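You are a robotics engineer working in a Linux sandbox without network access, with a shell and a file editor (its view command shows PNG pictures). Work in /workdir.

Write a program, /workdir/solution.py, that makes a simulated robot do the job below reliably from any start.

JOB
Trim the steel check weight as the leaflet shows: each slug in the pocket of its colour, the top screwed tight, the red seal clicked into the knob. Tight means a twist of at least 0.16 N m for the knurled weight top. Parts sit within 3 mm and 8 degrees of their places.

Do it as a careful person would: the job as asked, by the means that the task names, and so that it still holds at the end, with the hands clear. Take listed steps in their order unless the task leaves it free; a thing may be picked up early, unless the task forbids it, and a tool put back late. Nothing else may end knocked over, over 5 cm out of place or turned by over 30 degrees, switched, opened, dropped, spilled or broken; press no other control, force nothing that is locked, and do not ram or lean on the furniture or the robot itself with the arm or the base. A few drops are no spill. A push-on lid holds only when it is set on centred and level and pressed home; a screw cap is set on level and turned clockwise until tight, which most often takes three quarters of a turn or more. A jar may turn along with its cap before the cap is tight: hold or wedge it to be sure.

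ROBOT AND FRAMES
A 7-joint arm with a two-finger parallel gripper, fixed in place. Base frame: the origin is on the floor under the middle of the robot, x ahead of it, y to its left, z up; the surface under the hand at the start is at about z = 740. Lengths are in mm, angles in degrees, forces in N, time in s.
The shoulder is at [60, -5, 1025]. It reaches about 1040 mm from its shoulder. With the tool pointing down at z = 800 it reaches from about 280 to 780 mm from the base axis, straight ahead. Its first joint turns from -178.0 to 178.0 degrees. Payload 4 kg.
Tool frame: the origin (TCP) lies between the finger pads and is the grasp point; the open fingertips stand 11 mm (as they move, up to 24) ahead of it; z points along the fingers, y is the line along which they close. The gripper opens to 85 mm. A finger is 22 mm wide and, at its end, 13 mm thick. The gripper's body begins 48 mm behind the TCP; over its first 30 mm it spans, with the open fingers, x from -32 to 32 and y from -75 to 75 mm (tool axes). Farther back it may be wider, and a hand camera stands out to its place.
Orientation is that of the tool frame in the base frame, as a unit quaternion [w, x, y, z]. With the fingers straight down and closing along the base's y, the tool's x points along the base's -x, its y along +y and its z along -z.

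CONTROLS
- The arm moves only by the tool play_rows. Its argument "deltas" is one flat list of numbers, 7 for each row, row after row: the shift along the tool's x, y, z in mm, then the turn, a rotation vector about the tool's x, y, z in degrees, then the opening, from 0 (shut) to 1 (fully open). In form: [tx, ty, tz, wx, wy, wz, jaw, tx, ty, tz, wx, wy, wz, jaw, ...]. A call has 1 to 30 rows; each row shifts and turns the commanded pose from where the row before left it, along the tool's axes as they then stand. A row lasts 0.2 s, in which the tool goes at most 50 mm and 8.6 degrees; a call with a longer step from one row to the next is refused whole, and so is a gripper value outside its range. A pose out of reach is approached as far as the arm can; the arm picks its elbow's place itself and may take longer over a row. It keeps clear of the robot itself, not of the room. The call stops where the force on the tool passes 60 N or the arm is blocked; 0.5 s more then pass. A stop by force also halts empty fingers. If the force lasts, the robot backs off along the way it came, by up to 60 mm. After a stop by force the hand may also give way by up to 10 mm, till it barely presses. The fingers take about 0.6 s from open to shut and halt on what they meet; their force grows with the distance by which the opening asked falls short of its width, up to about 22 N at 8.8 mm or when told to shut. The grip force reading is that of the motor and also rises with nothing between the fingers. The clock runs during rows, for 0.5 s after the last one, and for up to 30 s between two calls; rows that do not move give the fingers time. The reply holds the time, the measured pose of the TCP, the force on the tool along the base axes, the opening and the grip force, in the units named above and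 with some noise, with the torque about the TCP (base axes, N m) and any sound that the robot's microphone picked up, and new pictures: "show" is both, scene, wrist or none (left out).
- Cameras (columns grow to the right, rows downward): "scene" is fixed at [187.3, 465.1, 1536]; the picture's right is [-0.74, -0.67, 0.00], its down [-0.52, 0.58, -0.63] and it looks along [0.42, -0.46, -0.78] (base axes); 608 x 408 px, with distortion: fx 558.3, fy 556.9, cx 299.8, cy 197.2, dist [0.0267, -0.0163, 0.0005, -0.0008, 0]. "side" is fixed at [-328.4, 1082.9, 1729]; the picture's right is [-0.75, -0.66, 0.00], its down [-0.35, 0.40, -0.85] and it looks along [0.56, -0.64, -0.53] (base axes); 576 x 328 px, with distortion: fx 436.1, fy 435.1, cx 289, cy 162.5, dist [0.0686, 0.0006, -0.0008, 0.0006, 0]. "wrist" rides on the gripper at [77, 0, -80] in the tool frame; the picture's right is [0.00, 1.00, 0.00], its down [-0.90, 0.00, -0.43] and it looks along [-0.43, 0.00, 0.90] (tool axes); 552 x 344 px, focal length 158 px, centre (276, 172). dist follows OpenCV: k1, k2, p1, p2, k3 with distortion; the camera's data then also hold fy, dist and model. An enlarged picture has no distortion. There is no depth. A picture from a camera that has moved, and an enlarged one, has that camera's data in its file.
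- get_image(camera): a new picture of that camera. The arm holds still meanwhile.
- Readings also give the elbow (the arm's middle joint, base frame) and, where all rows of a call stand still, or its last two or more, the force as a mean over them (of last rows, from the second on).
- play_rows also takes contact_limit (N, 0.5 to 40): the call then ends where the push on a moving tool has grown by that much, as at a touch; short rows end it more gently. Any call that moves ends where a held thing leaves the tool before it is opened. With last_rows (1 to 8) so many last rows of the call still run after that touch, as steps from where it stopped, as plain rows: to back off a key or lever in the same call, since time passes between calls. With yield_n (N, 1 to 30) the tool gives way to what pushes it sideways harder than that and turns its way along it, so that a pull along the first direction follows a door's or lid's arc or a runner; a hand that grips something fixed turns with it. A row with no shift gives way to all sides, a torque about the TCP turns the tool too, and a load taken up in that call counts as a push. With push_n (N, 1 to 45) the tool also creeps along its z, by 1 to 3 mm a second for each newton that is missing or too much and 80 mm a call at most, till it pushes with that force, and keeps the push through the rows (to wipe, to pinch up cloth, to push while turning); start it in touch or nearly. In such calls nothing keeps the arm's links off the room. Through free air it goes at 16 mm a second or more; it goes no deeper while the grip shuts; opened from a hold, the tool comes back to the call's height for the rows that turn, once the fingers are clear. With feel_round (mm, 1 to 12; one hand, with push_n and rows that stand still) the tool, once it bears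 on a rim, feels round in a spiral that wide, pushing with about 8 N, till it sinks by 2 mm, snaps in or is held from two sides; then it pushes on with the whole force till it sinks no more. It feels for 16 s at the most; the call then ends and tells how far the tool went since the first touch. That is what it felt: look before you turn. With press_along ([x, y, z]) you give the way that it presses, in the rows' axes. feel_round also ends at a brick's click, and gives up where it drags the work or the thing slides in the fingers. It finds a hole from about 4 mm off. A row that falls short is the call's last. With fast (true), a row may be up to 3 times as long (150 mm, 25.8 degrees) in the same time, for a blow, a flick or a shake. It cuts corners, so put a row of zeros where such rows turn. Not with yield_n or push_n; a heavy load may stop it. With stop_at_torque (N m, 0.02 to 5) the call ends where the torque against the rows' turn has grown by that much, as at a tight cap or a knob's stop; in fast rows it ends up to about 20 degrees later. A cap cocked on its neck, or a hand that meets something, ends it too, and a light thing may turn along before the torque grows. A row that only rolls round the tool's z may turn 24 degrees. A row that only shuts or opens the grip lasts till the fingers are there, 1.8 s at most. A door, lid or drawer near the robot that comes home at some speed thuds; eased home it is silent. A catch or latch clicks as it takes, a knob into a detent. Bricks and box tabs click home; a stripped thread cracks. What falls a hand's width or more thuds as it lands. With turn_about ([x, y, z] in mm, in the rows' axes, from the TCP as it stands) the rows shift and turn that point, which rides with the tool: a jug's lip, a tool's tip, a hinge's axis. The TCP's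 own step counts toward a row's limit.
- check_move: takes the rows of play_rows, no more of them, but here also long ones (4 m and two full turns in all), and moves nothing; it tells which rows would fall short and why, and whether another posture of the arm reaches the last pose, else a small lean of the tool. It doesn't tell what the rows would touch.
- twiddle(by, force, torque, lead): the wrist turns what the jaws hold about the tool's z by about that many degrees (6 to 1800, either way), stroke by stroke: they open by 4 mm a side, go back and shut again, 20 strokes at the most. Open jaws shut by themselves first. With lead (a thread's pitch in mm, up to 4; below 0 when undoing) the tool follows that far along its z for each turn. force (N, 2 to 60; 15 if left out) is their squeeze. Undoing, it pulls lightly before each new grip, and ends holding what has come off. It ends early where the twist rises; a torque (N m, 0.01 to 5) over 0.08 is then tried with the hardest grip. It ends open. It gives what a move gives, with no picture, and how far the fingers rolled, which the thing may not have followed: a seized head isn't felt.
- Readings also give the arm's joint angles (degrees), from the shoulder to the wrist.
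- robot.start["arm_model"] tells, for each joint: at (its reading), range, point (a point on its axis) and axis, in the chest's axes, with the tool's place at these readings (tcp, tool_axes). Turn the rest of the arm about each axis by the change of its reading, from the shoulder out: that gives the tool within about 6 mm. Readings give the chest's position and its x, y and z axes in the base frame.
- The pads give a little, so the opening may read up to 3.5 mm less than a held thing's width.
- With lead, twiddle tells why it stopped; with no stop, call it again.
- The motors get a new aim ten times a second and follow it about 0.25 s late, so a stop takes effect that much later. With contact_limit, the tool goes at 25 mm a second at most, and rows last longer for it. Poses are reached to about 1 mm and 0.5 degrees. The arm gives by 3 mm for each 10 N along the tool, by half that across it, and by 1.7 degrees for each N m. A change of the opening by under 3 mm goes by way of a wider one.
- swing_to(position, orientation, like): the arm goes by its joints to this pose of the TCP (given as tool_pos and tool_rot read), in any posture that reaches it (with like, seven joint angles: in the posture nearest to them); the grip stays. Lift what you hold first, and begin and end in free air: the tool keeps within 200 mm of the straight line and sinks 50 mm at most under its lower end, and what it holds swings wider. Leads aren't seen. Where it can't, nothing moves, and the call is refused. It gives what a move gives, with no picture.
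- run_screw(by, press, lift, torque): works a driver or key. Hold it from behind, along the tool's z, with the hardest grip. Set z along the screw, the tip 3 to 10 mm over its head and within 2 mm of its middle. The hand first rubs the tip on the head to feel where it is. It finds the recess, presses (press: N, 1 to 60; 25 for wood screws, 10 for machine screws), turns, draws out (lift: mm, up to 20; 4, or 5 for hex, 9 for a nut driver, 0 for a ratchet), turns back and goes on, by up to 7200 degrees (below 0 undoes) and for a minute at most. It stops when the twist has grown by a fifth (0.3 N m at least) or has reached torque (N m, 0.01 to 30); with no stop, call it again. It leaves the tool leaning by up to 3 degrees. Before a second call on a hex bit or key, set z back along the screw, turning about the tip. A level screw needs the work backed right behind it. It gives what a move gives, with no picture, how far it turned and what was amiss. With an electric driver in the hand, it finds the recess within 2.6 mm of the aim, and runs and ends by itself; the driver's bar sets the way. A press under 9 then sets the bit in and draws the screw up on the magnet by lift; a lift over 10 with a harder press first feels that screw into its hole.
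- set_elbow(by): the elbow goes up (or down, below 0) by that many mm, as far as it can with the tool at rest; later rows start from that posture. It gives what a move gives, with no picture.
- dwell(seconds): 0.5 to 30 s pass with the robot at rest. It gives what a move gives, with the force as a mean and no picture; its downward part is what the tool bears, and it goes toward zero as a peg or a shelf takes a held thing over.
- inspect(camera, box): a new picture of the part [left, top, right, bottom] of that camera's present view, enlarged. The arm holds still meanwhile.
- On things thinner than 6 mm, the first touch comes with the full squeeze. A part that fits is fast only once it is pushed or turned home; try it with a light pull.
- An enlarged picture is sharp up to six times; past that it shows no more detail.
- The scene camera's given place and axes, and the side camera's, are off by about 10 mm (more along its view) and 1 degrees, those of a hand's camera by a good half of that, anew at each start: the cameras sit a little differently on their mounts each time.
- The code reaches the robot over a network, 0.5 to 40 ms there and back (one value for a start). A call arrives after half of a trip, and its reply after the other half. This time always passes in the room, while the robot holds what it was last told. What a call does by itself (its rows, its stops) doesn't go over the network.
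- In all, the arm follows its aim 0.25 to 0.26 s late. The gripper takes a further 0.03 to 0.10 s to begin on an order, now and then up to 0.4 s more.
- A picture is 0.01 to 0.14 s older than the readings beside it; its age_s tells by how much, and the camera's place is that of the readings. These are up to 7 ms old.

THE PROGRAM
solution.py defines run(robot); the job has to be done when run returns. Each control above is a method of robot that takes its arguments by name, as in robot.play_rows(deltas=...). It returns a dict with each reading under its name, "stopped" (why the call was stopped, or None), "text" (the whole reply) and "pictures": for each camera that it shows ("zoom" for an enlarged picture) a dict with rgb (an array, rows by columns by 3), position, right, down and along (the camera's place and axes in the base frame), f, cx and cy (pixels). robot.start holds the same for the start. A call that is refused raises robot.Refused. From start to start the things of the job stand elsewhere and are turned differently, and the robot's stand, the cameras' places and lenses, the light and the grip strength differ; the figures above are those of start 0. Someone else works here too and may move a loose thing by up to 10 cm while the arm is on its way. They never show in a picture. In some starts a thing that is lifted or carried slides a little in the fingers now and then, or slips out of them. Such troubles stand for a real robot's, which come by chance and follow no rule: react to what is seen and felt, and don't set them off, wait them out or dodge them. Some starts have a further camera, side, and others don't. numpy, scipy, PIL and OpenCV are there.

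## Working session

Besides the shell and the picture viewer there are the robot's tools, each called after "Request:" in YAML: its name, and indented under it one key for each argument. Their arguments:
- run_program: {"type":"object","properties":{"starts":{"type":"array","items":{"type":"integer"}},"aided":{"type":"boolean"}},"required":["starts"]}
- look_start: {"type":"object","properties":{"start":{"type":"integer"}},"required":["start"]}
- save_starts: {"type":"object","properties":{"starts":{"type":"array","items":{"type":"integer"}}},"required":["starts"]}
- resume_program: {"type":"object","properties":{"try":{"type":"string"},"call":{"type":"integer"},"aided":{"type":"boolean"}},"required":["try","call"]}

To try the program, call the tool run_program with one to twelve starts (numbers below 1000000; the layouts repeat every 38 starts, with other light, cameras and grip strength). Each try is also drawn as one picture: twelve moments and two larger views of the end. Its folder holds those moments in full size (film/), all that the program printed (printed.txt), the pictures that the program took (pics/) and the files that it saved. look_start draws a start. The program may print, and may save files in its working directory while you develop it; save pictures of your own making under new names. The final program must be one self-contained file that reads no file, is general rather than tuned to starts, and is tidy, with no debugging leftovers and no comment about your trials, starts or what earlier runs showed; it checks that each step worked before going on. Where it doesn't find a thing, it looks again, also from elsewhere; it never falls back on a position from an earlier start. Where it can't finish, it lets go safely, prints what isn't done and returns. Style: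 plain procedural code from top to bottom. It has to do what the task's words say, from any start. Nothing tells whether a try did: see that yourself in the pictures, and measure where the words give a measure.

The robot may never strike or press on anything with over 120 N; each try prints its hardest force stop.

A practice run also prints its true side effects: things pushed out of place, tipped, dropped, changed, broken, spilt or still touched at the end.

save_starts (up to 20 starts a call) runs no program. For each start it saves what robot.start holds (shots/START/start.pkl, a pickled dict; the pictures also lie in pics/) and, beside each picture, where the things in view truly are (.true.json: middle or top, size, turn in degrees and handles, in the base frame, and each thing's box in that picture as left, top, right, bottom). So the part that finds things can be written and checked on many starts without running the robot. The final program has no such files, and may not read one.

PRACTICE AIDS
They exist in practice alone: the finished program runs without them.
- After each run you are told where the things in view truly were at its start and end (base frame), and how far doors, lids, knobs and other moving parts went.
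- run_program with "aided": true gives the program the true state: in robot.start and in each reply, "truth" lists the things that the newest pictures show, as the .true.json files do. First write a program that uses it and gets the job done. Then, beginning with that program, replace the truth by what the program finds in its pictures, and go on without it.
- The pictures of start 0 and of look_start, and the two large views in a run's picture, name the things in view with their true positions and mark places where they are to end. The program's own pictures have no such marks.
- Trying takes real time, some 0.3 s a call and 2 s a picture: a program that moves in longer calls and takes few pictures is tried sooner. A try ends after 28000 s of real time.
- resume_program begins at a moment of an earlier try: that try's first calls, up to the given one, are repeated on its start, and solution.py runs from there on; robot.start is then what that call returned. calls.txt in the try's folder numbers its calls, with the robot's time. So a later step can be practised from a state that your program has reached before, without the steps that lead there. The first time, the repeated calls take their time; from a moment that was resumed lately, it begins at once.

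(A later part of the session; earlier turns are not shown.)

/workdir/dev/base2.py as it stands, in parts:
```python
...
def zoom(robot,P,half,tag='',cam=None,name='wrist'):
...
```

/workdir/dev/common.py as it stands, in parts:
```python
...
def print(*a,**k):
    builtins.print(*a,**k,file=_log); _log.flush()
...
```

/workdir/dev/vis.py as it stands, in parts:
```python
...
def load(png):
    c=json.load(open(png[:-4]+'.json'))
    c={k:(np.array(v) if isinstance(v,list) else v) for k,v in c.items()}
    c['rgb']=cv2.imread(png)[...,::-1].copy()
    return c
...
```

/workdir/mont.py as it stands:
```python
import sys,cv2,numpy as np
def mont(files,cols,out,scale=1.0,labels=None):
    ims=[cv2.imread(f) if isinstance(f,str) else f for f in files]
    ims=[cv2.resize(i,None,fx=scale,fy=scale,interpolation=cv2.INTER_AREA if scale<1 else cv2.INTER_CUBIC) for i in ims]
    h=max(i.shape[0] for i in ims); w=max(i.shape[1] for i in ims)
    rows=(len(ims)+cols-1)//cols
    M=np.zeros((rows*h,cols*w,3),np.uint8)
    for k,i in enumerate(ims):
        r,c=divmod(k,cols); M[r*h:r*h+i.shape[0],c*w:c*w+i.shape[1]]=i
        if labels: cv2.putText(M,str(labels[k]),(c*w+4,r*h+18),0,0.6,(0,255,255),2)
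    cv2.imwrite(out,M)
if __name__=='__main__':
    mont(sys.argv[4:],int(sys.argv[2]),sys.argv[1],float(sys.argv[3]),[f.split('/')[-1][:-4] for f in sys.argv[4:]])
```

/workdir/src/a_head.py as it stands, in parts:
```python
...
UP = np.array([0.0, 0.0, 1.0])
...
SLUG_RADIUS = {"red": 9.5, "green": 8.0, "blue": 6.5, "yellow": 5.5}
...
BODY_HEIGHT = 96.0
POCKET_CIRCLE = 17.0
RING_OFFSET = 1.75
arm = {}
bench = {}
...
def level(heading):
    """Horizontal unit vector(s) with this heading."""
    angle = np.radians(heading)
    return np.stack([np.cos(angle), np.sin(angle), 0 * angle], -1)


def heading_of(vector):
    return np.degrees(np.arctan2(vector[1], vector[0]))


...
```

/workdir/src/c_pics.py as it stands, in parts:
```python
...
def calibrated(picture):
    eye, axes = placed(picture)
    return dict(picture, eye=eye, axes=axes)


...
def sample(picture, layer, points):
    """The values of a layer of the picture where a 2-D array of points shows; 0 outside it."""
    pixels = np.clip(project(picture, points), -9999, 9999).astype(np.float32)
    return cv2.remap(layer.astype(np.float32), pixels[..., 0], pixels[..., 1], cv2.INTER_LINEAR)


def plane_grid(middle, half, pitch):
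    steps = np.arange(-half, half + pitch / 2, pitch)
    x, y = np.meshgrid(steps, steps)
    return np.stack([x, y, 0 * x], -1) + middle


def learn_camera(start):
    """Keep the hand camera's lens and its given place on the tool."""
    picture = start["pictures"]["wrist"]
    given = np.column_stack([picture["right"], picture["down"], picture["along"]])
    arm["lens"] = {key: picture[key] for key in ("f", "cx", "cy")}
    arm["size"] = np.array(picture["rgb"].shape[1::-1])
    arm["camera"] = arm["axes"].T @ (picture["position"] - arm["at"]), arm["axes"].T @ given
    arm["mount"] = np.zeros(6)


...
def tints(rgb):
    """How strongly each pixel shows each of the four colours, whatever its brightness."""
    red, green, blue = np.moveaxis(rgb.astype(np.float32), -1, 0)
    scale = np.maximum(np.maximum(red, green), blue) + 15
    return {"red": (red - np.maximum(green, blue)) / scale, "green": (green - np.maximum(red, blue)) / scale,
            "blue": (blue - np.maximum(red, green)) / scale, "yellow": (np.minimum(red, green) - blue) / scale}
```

View /workdir/v/a.png

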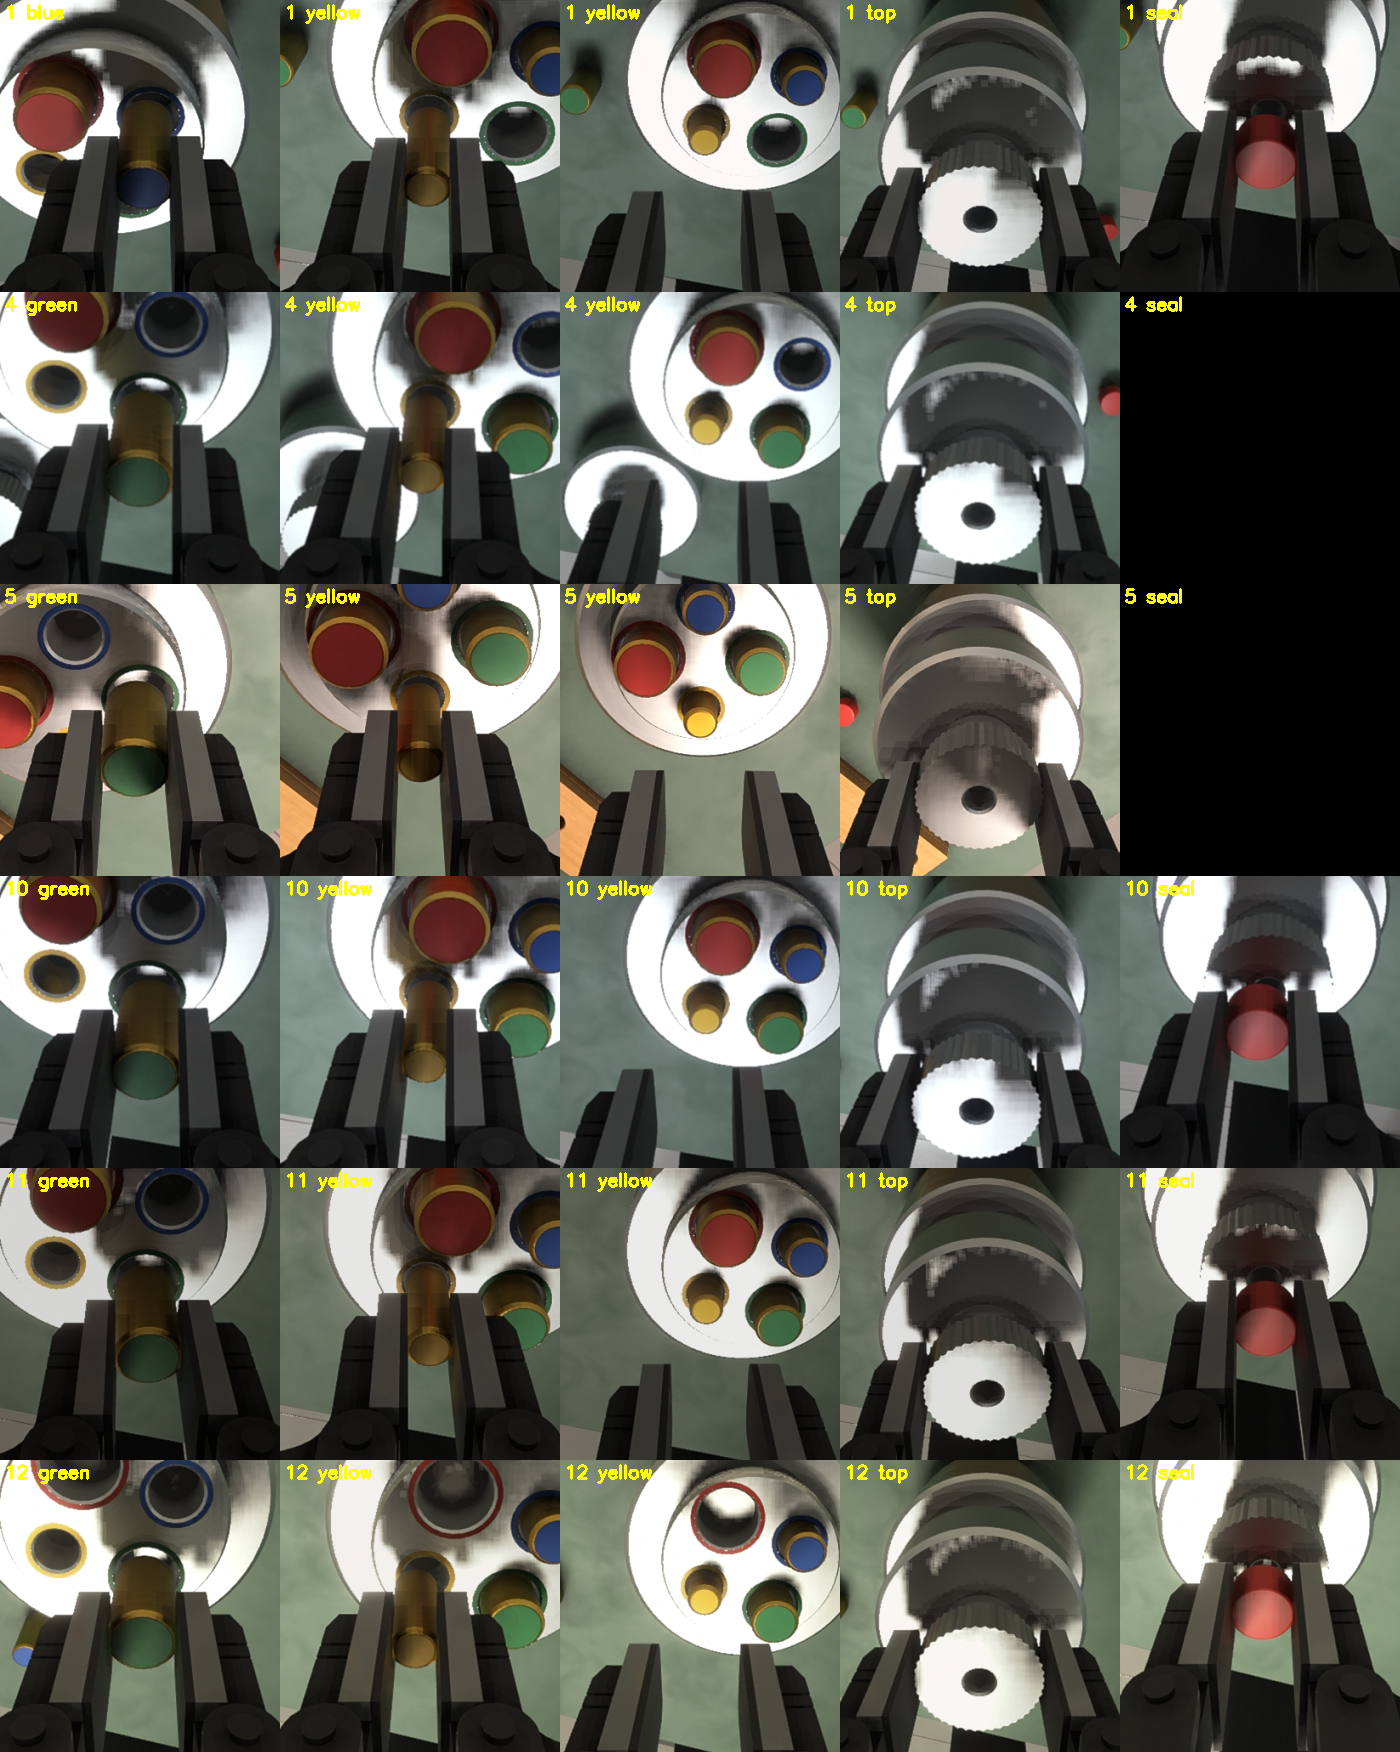

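```bash
cd /workdir; cat > dev/lib.py <<'EOF'
import glob,pickle,sys,os
import numpy as np, cv2
os.chdir('/workdir')
for f in sorted(glob.glob('/workdir/src/[a-z]_*.py')): exec(compile(open(f).read(),f,'exec'),globals())
sys.path.insert(0,'/workdir')
from mont import mont
from dev.vis import load
np.set_printoptions(precision=2,suppress=True,linewidth=200)
FULL={n:n+' tipped slug' for n in SLUG_RADIUS}; FULL.update(top='knurled weight top',seal='red seal')
def bgr(a): return np.clip(a,0,255).astype(np.uint8)[...,::-1].copy()
def gains_of(folder,centre):
    px=[]
    for f in sorted(glob.glob(folder+'/pics/*zoom.png'))[6:12]:
        p=calibrated(load(f)); px.append(sample(p,p['rgb'],plane_grid(centre,4,1)).reshape(-1,3))
    px=np.concatenate(px); px=px[px.max(1)<240]
    return np.median(px.mean(1,keepdims=True)/px,0)
EOF
cat > t.py <<'EOF'
exec(open('/workdir/dev/lib.py').read())
rows=[]
for s in (1,2,4,5,7,10,11,12):
    D,m,b=pickle.load(open(f'runs/013_start{s}/log.pkl','rb')); arm['mount']=m
    g=gains_of(f'runs/013_start{s}',b['centre']); print(s,g)
    pan=b['pan']; pan=calibrated(pan)
    rows.append(bgr(pan['rgb']*g))
    T={}
    for d in D: T.update(d['truth'])
    r=T.get('slug holder')
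    if r:
        a=np.array(r['centre'])+[0,0,8]; u=level(r['yaw']); v=level(r['yaw']+90)
        if r['size'][0]>r['size'][1]: u,v=v,u
        P=a+np.linspace(-100,100,40)[:,None,None]*v+np.array([-17,17])[None,:,None]*u
        px=(sample(pan,pan['rgb'],P)*g).reshape(-1,3); print(' wood',np.median(px,0),r['size'],'(r-g)/(r-b)',np.percentile((px[:,0]-px[:,1])/(px[:,0]-px[:,2]),[10,50,90]),'y',np.percentile(tints(px)['yellow'],[10,50,90]))
    for d in D:
        if d['tag'] in('pre','lift') and d['name'] in('yellow','blue') and FULL[d['name']] in d['truth']:
            t=d['truth'][FULL[d['name']]]; c=np.array(t['centre']); p=d['pic']; R=SLUG_RADIUS[d['name']]
            w=level(heading_of(p['eye']-c)+np.linspace(-60,60,9))
            P=c+w[:,None]*R+np.linspace(-10,10,9)[None,:,None]*UP
            px=(sample(p,p['rgb'],P)*g).reshape(-1,3)
            Q=plane_grid(c+14*UP,2,1); q=(sample(p,p['rgb'],Q)*g).reshape(-1,3)
            print(' ',d['tag'],d['name'],'side',np.median(px,0),np.percentile((px[:,0]-px[:,1])/(px[:,0]-px[:,2]),[10,50,90]),'y',np.percentile(tints(px)['yellow'],[10,50,90]),'paint',np.median(q,0),np.median(tints(q)[d['name']]).round(2))
mont(rows,2,'v/a.png',0.5)
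EOF
python3 t.py
```

```text
1 [1.01 0.98 1.01]
 wood [159.01 116.27  71.38] [48.0, 224.0, 15.0] (r-g)/(r-b) [0.47 0.49 0.5 ] y [0.25 0.26 0.27]
  pre blue side [48.25 46.43 20.23] [-0.1   0.05  0.12] y [0.3  0.42 0.45] paint [ 68.54  90.46 152.41] 0.37
  lift blue side [56.84 50.54 19.05] [0.06 0.17 0.27] y [0.07 0.42 0.47] paint [40.08 46.33 68.55] 0.27
  pre yellow side [44.71 44.27 18.15] [-0.25  0.03  0.08] y [0.22 0.42 0.47] paint [203.2  169.05  63.24] 0.49
  lift yellow side [58.04 53.34 19.31] [-0.    0.14  0.28] y [0.29 0.45 0.48] paint [63.58 47.82 20.01] 0.34
2 [1.03 0.99 0.99]
 wood [219.47 173.43 105.8 ] [48.0, 224.0, 15.0] (r-g)/(r-b) [0.39 0.4  0.42] y [0.28 0.29 0.3 ]
  pre yellow side [55.06 47.67 18.9 ] [-0.01  0.08  0.45] y [0.27 0.42 0.47] paint [233.02 203.52  77.97] 0.51
  lift yellow side [60.28 52.78 16.55] [0.01 0.16 0.52] y [0.26 0.41 0.49] paint [78.48 60.74 30.68] 0.33
4 [1.04 0.99 0.98]
 wood [244.04 193.95 122.53] [48.0, 224.0, 15.0] (r-g)/(r-b) [0.39 0.41 0.42] y [0.27 0.28 0.29]
  pre yellow side [44.96 45.33 19.78] [-0.19 -0.01  0.05] y [0.24 0.41 0.45] paint [198.71 158.53  61.39] 0.45
  lift yellow side [48.52 45.42 17.65] [0.02 0.11 0.21] y [0.27 0.43 0.47] paint [77.33 58.89 28.21] 0.33
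5 [0.95 1.   1.06]
 wood [241.22 231.93 159.85] [48.0, 224.0, 15.0] (r-g)/(r-b) [-0.03  0.12  0.25] y [0.25 0.28 0.3 ]
  pre blue side [49.23 48.   21.51] [-0.27  0.07  0.12] y [0.22 0.4  0.44] paint [ 70.08  95.47 166.91] 0.39
  lift blue side [59.24 55.89 22.5 ] [-0.01  0.1   0.15] y [0.3  0.45 0.49] paint [17.05 21.01 35.79] 0.3
  pre yellow side [68.69 65.4  31.43] [-0.06  0.1   0.18] y [0.27 0.4  0.44] paint [241.58 223.21  81.26] 0.56
  lift yellow side [74.84 67.56 28.43] [0.07 0.23 0.34] y [0.28 0.4  0.45] paint [40.25 27.79  7.55] 0.36
7 [0.92 0.99 1.1 ]
 wood [170.67 128.32  79.66] [48.0, 224.0, 15.0] (r-g)/(r-b) [0.45 0.46 0.48] y [0.25 0.26 0.27]
  pre blue side [40.51 37.16 11.73] [-0.02  0.13  0.2 ] y [0.34 0.43 0.47] paint [ 57.06  72.47 120.25] 0.35
  lift blue side [37.82 35.74 12.76] [-0.05  0.1   0.16] y [0.31 0.41 0.47] paint [ 58.4   76.44 128.81] 0.37
  pre yellow side [33.67 32.29 12.07] [-0.13  0.07  0.14] y [0.26 0.41 0.46] paint [171.   136.96  44.31] 0.5
  lift yellow side [42.47 39.74 11.79] [0.01 0.1  0.19] y [0.25 0.46 0.5 ] paint [48.   33.89 11.18] 0.37
10 [1.02 1.   0.98]
 wood [212.79 167.57 104.16] [48.0, 224.0, 15.0] (r-g)/(r-b) [0.41 0.43 0.45] y [0.25 0.27 0.28]
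  pre blue side [50.53 50.27 22.32] [-0.17  0.02  0.07] y [0.26 0.44 0.47] paint [ 84.97 109.15 180.07] 0.36
  lift blue side [50.78 47.9  18.71] [0.02 0.08 0.15] y [0.27 0.45 0.49] paint [ 64.52  72.85 107.59] 0.28
  pre yellow side [52.74 53.63 23.65] [-0.15 -0.01  0.04] y [0.29 0.42 0.46] paint [234.37 202.79  78.34] 0.5
  lift yellow side [47.76 45.35 16.77] [-0.12  0.06  0.1 ] y [0.28 0.44 0.5 ] paint [77.72 61.02 30.77] 0.32
11 [0.97 0.99 1.05]
 wood [185.93 145.58  91.96] [48.0, 224.0, 15.0] (r-g)/(r-b) [0.42 0.43 0.46] y [0.25 0.27 0.28]
  pre blue side [45.32 44.8  17.05] [-0.23  0.04  0.11] y [0.24 0.43 0.47] paint [ 71.63  93.53 156.28] 0.37
  lift blue side [54.68 52.99 18.51] [0.   0.13 0.21] y [0.24 0.45 0.48] paint [51.95 59.02 86.98] 0.28
  pre yellow side [47.77 48.01 20.  ] [-0.28  0.01  0.06] y [0.21 0.44 0.48] paint [204.08 174.04  66.25] 0.49
  lift yellow side [43.83 41.9  14.65] [0.03 0.08 0.33] y [0.18 0.46 0.51] paint [87.85 67.78 33.67] 0.32
12 [0.97 0.97 1.07]
 wood [188.61 142.75  86.18] [48.0, 224.0, 15.0] (r-g)/(r-b) [0.35 0.45 0.48] y [0.27 0.28 0.29]
  pre blue side [56.61 55.06 25.32] [-0.62  0.02  0.05] y [0.12 0.43 0.47] paint [ 94.37 122.93 201.95] 0.37
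  lift blue side [69.45 65.83 25.69] [0.03 0.09 0.18] y [0.13 0.46 0.5 ] paint [49.71 57.42 87.14] 0.3
  pre yellow side [52.34 51.25 22.15] [-0.27  0.02  0.08] y [0.22 0.41 0.46] paint [223.6  195.66  72.47] 0.52
  lift yellow side [64.98 62.32 25.46] [0.06 0.14 0.24] y [0.07 0.44 0.47] paint [127.38 100.56  54.44] 0.33
```

View /workdir/v/a.png

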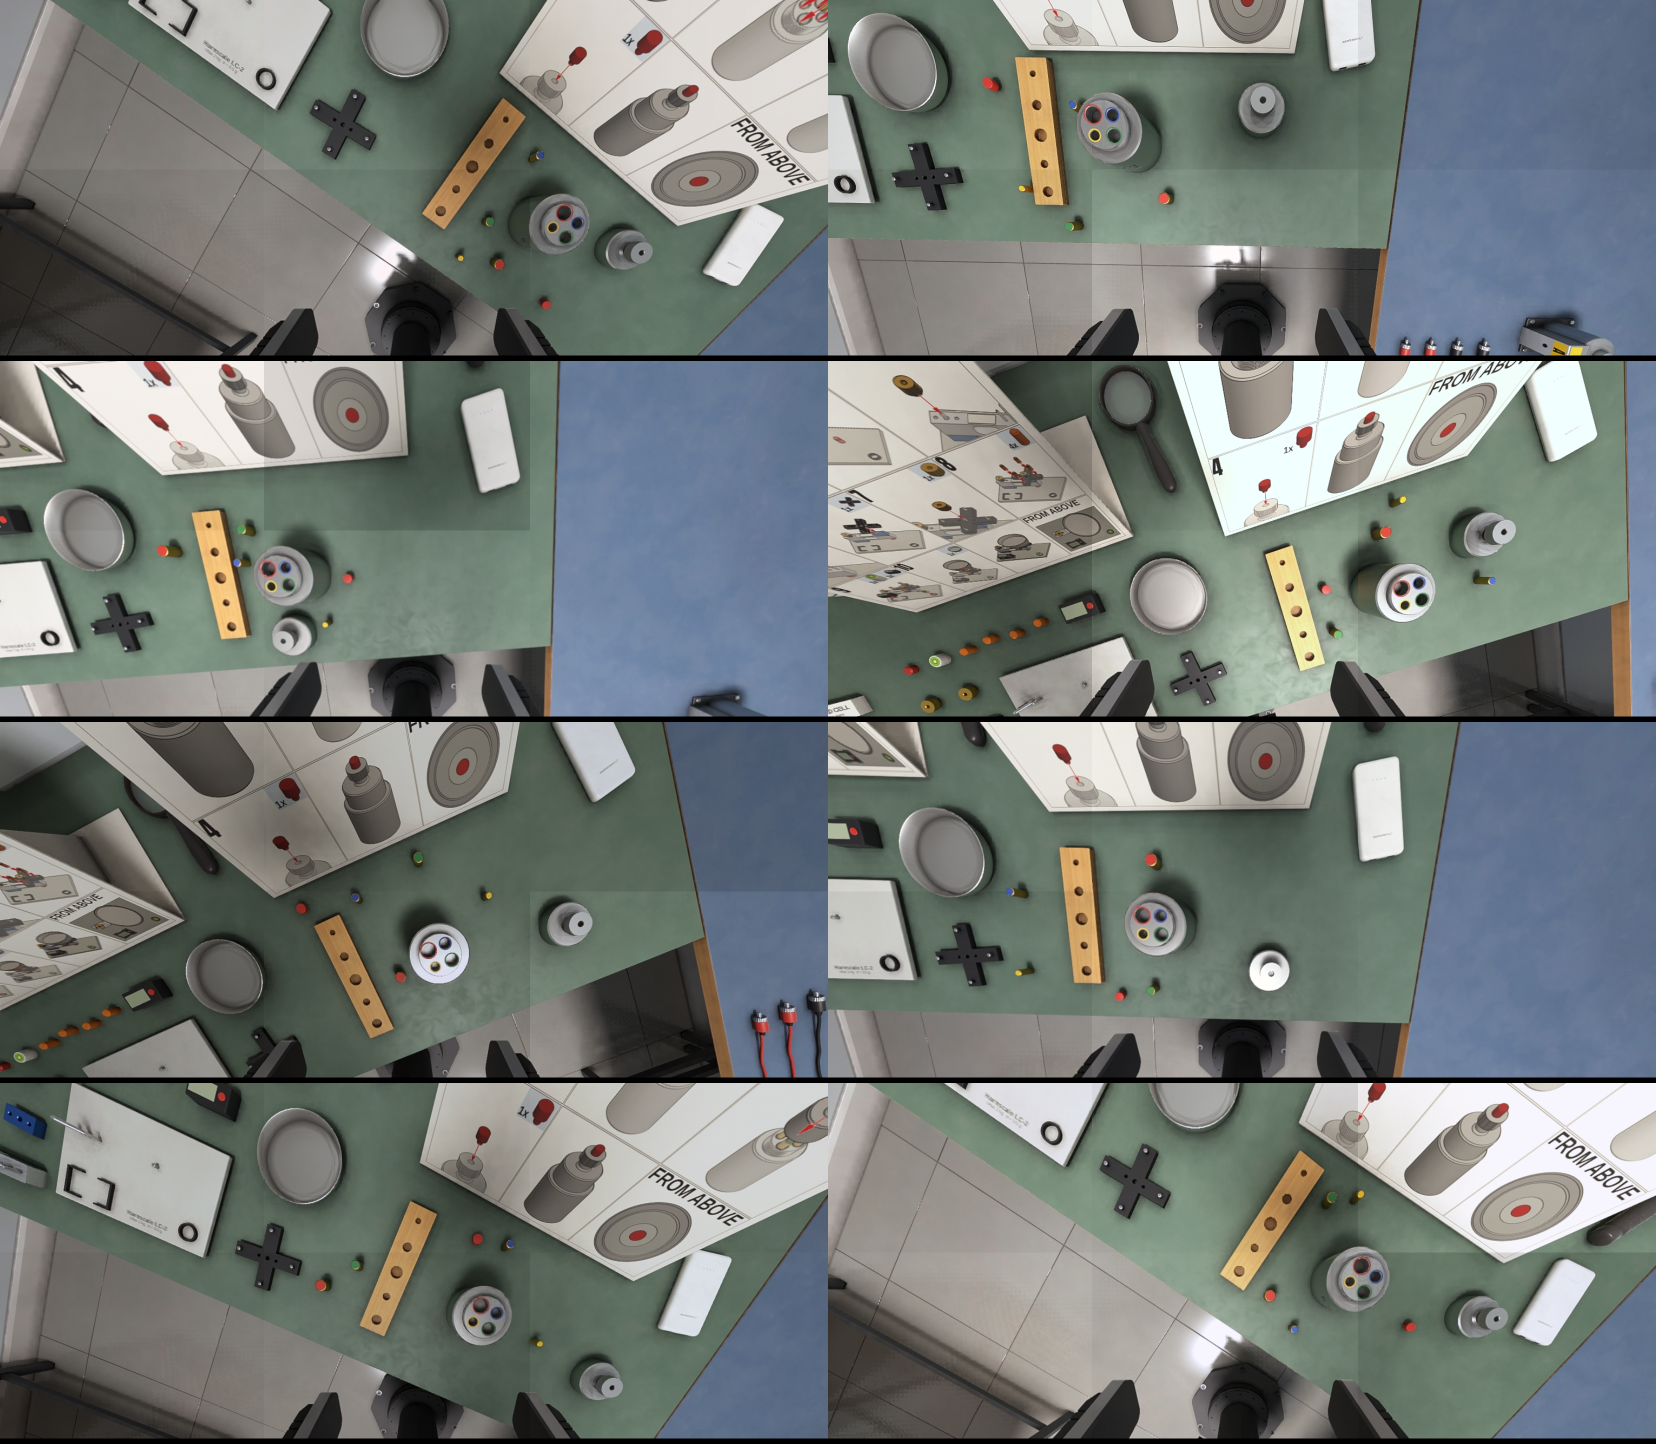

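```bash
cd /workdir; python3 - <<'EOF'
s=open('src/c_pics.py').read()
s=s.replace('''    red, green, blue = np.moveaxis(rgb.astype(np.float32), -1, 0)
    scale = np.maximum(np.maximum(red, green), blue) + 15
    return {"red": (red - np.maximum(green, blue)) / scale, "green": (green - np.maximum(red, blue)) / scale,
            "blue": (blue - np.maximum(red, green)) / scale, "yellow": (np.minimum(red, green) - blue) / scale}
''','''    red, green, blue = np.moveaxis((rgb * arm["balance"]).astype(np.float32), -1, 0)
    scale = np.maximum(np.maximum(red, green), blue) + 15
    return {"red": (red - np.maximum(green, blue)) / scale, "green": (green - np.maximum(red, blue)) / scale,
            "blue": (blue - np.maximum(red, green)) / scale, "yellow": (np.minimum(red, green) - blue) / scale,
            "orange": (red - green) / scale, "light": scale}
''').replace('''    arm["mount"] = np.zeros(6)
''','''    arm.update(mount=np.zeros(6), balance=np.ones(3))
''')
open('src/c_pics.py','w').write(s)
EOF
sed -i 's/^POCKET_CIRCLE = 17.0/POCKET_CIRCLE = 17.68/' src/a_head.py
cat >> dev/lib.py <<'EOF'
arm['balance']=np.ones(3)
EOF
cat > src/e_parts.py <<'EOF'
# ---------------------------------------------------------------- finding the loose parts

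def clues(picture):
    """For each pixel, from -1 to 1, how much it looks like each material."""
    tint = tints(cv2.GaussianBlur(picture["rgb"], (0, 0), 0.8))
    orange = np.where(picture["rgb"][..., 0] > 245, np.maximum(tint["orange"], 0.2), tint["orange"])
    brass = np.minimum(tint["yellow"] - 0.13, tint["yellow"] - 1.3 * orange - 0.03) / 0.06
    table = (tint["green"] - 0.5 * bench["green"]) / (0.3 * bench["green"])
    lit = tint["light"] / np.median(tint["light"])
    layers = {"brass": brass, "table": table,
              "red": (tint["red"] - 0.24) / 0.08, "blue": (tint["blue"] - 0.14) / 0.06,
              "green": np.minimum((tint["green"] - bench["green"] - 0.05) / 0.05, -brass),
              "yellow": np.minimum(brass, (lit - 1.0) / 0.3),
              "steel": np.minimum(-table, (0.14 - np.max([tint[name] for name in SLUG_RADIUS], 0)) / 0.04)}
    return {name: np.clip(layer, -1, 1).astype(np.float32) for name, layer in layers.items()}
EOF
cat > t.py <<'EOF'
exec(open('/workdir/dev/lib.py').read())
def viz(p):
    c=clues(p); o=np.zeros(p['rgb'].shape,np.float32)
    for n,col in (('table',(0,60,0)),('steel',(110,110,110)),('brass',(150,110,0)),('yellow',(255,255,0)),('red',(255,0,0)),('green',(0,255,0)),('blue',(60,60,255))):
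        a=np.clip(c[n],0,1)[...,None]; o=o*(1-a)+a*np.array(col)
    return bgr(o)
def setup(s):
    D,m,b=pickle.load(open(f'runs/013_start{s}/log.pkl','rb')); arm['mount']=m; bench.update(b)
    arm['balance']=gains_of(f'runs/013_start{s}',b['centre'])
    pan=calibrated(b['pan'])
    G=sample(pan,tints(pan['rgb'])['green'],plane_grid(b['centre']-96*UP,200,4)); bench['green']=np.percentile(G,70)
    return D,pan
if __name__=='__main__':
  rows=[];cl=[]
  for s in (2,5,7,10):
    D,pan=setup(s); print(bench['green'])
    rows.append(viz(pan)[:,400:1500])
    for d in D:
        if d['tag'] in('pre','lift') and d['name'] in('yellow','green','top'):
            print(d['tag'],np.median(tints(d['pic']['rgb'])['green']).round(2),end=' ')
            cl.append(viz(d['pic'])[:,100:450])
  mont(rows,2,'v/a.png',0.75); mont(cl,6,'v/b.png',0.75)
EOF
cp t.py dev/t_base.py; python3 t.py
```

```text
0.105608836
pre 0.07 lift 0.04 pre 0.06 lift 0.05 pre 0.08 lift 0.08 0.10622975
pre 0.08 lift 0.08 pre 0.08 lift 0.08 pre 0.08 lift 0.09 0.10628534
pre 0.09 pre 0.09 lift 0.07 pre 0.09 lift 0.09 pre 0.08 lift 0.08 0.10028493
pre 0.07 lift 0.07 pre 0.07 lift 0.07 pre 0.07 lift 0.08 
```

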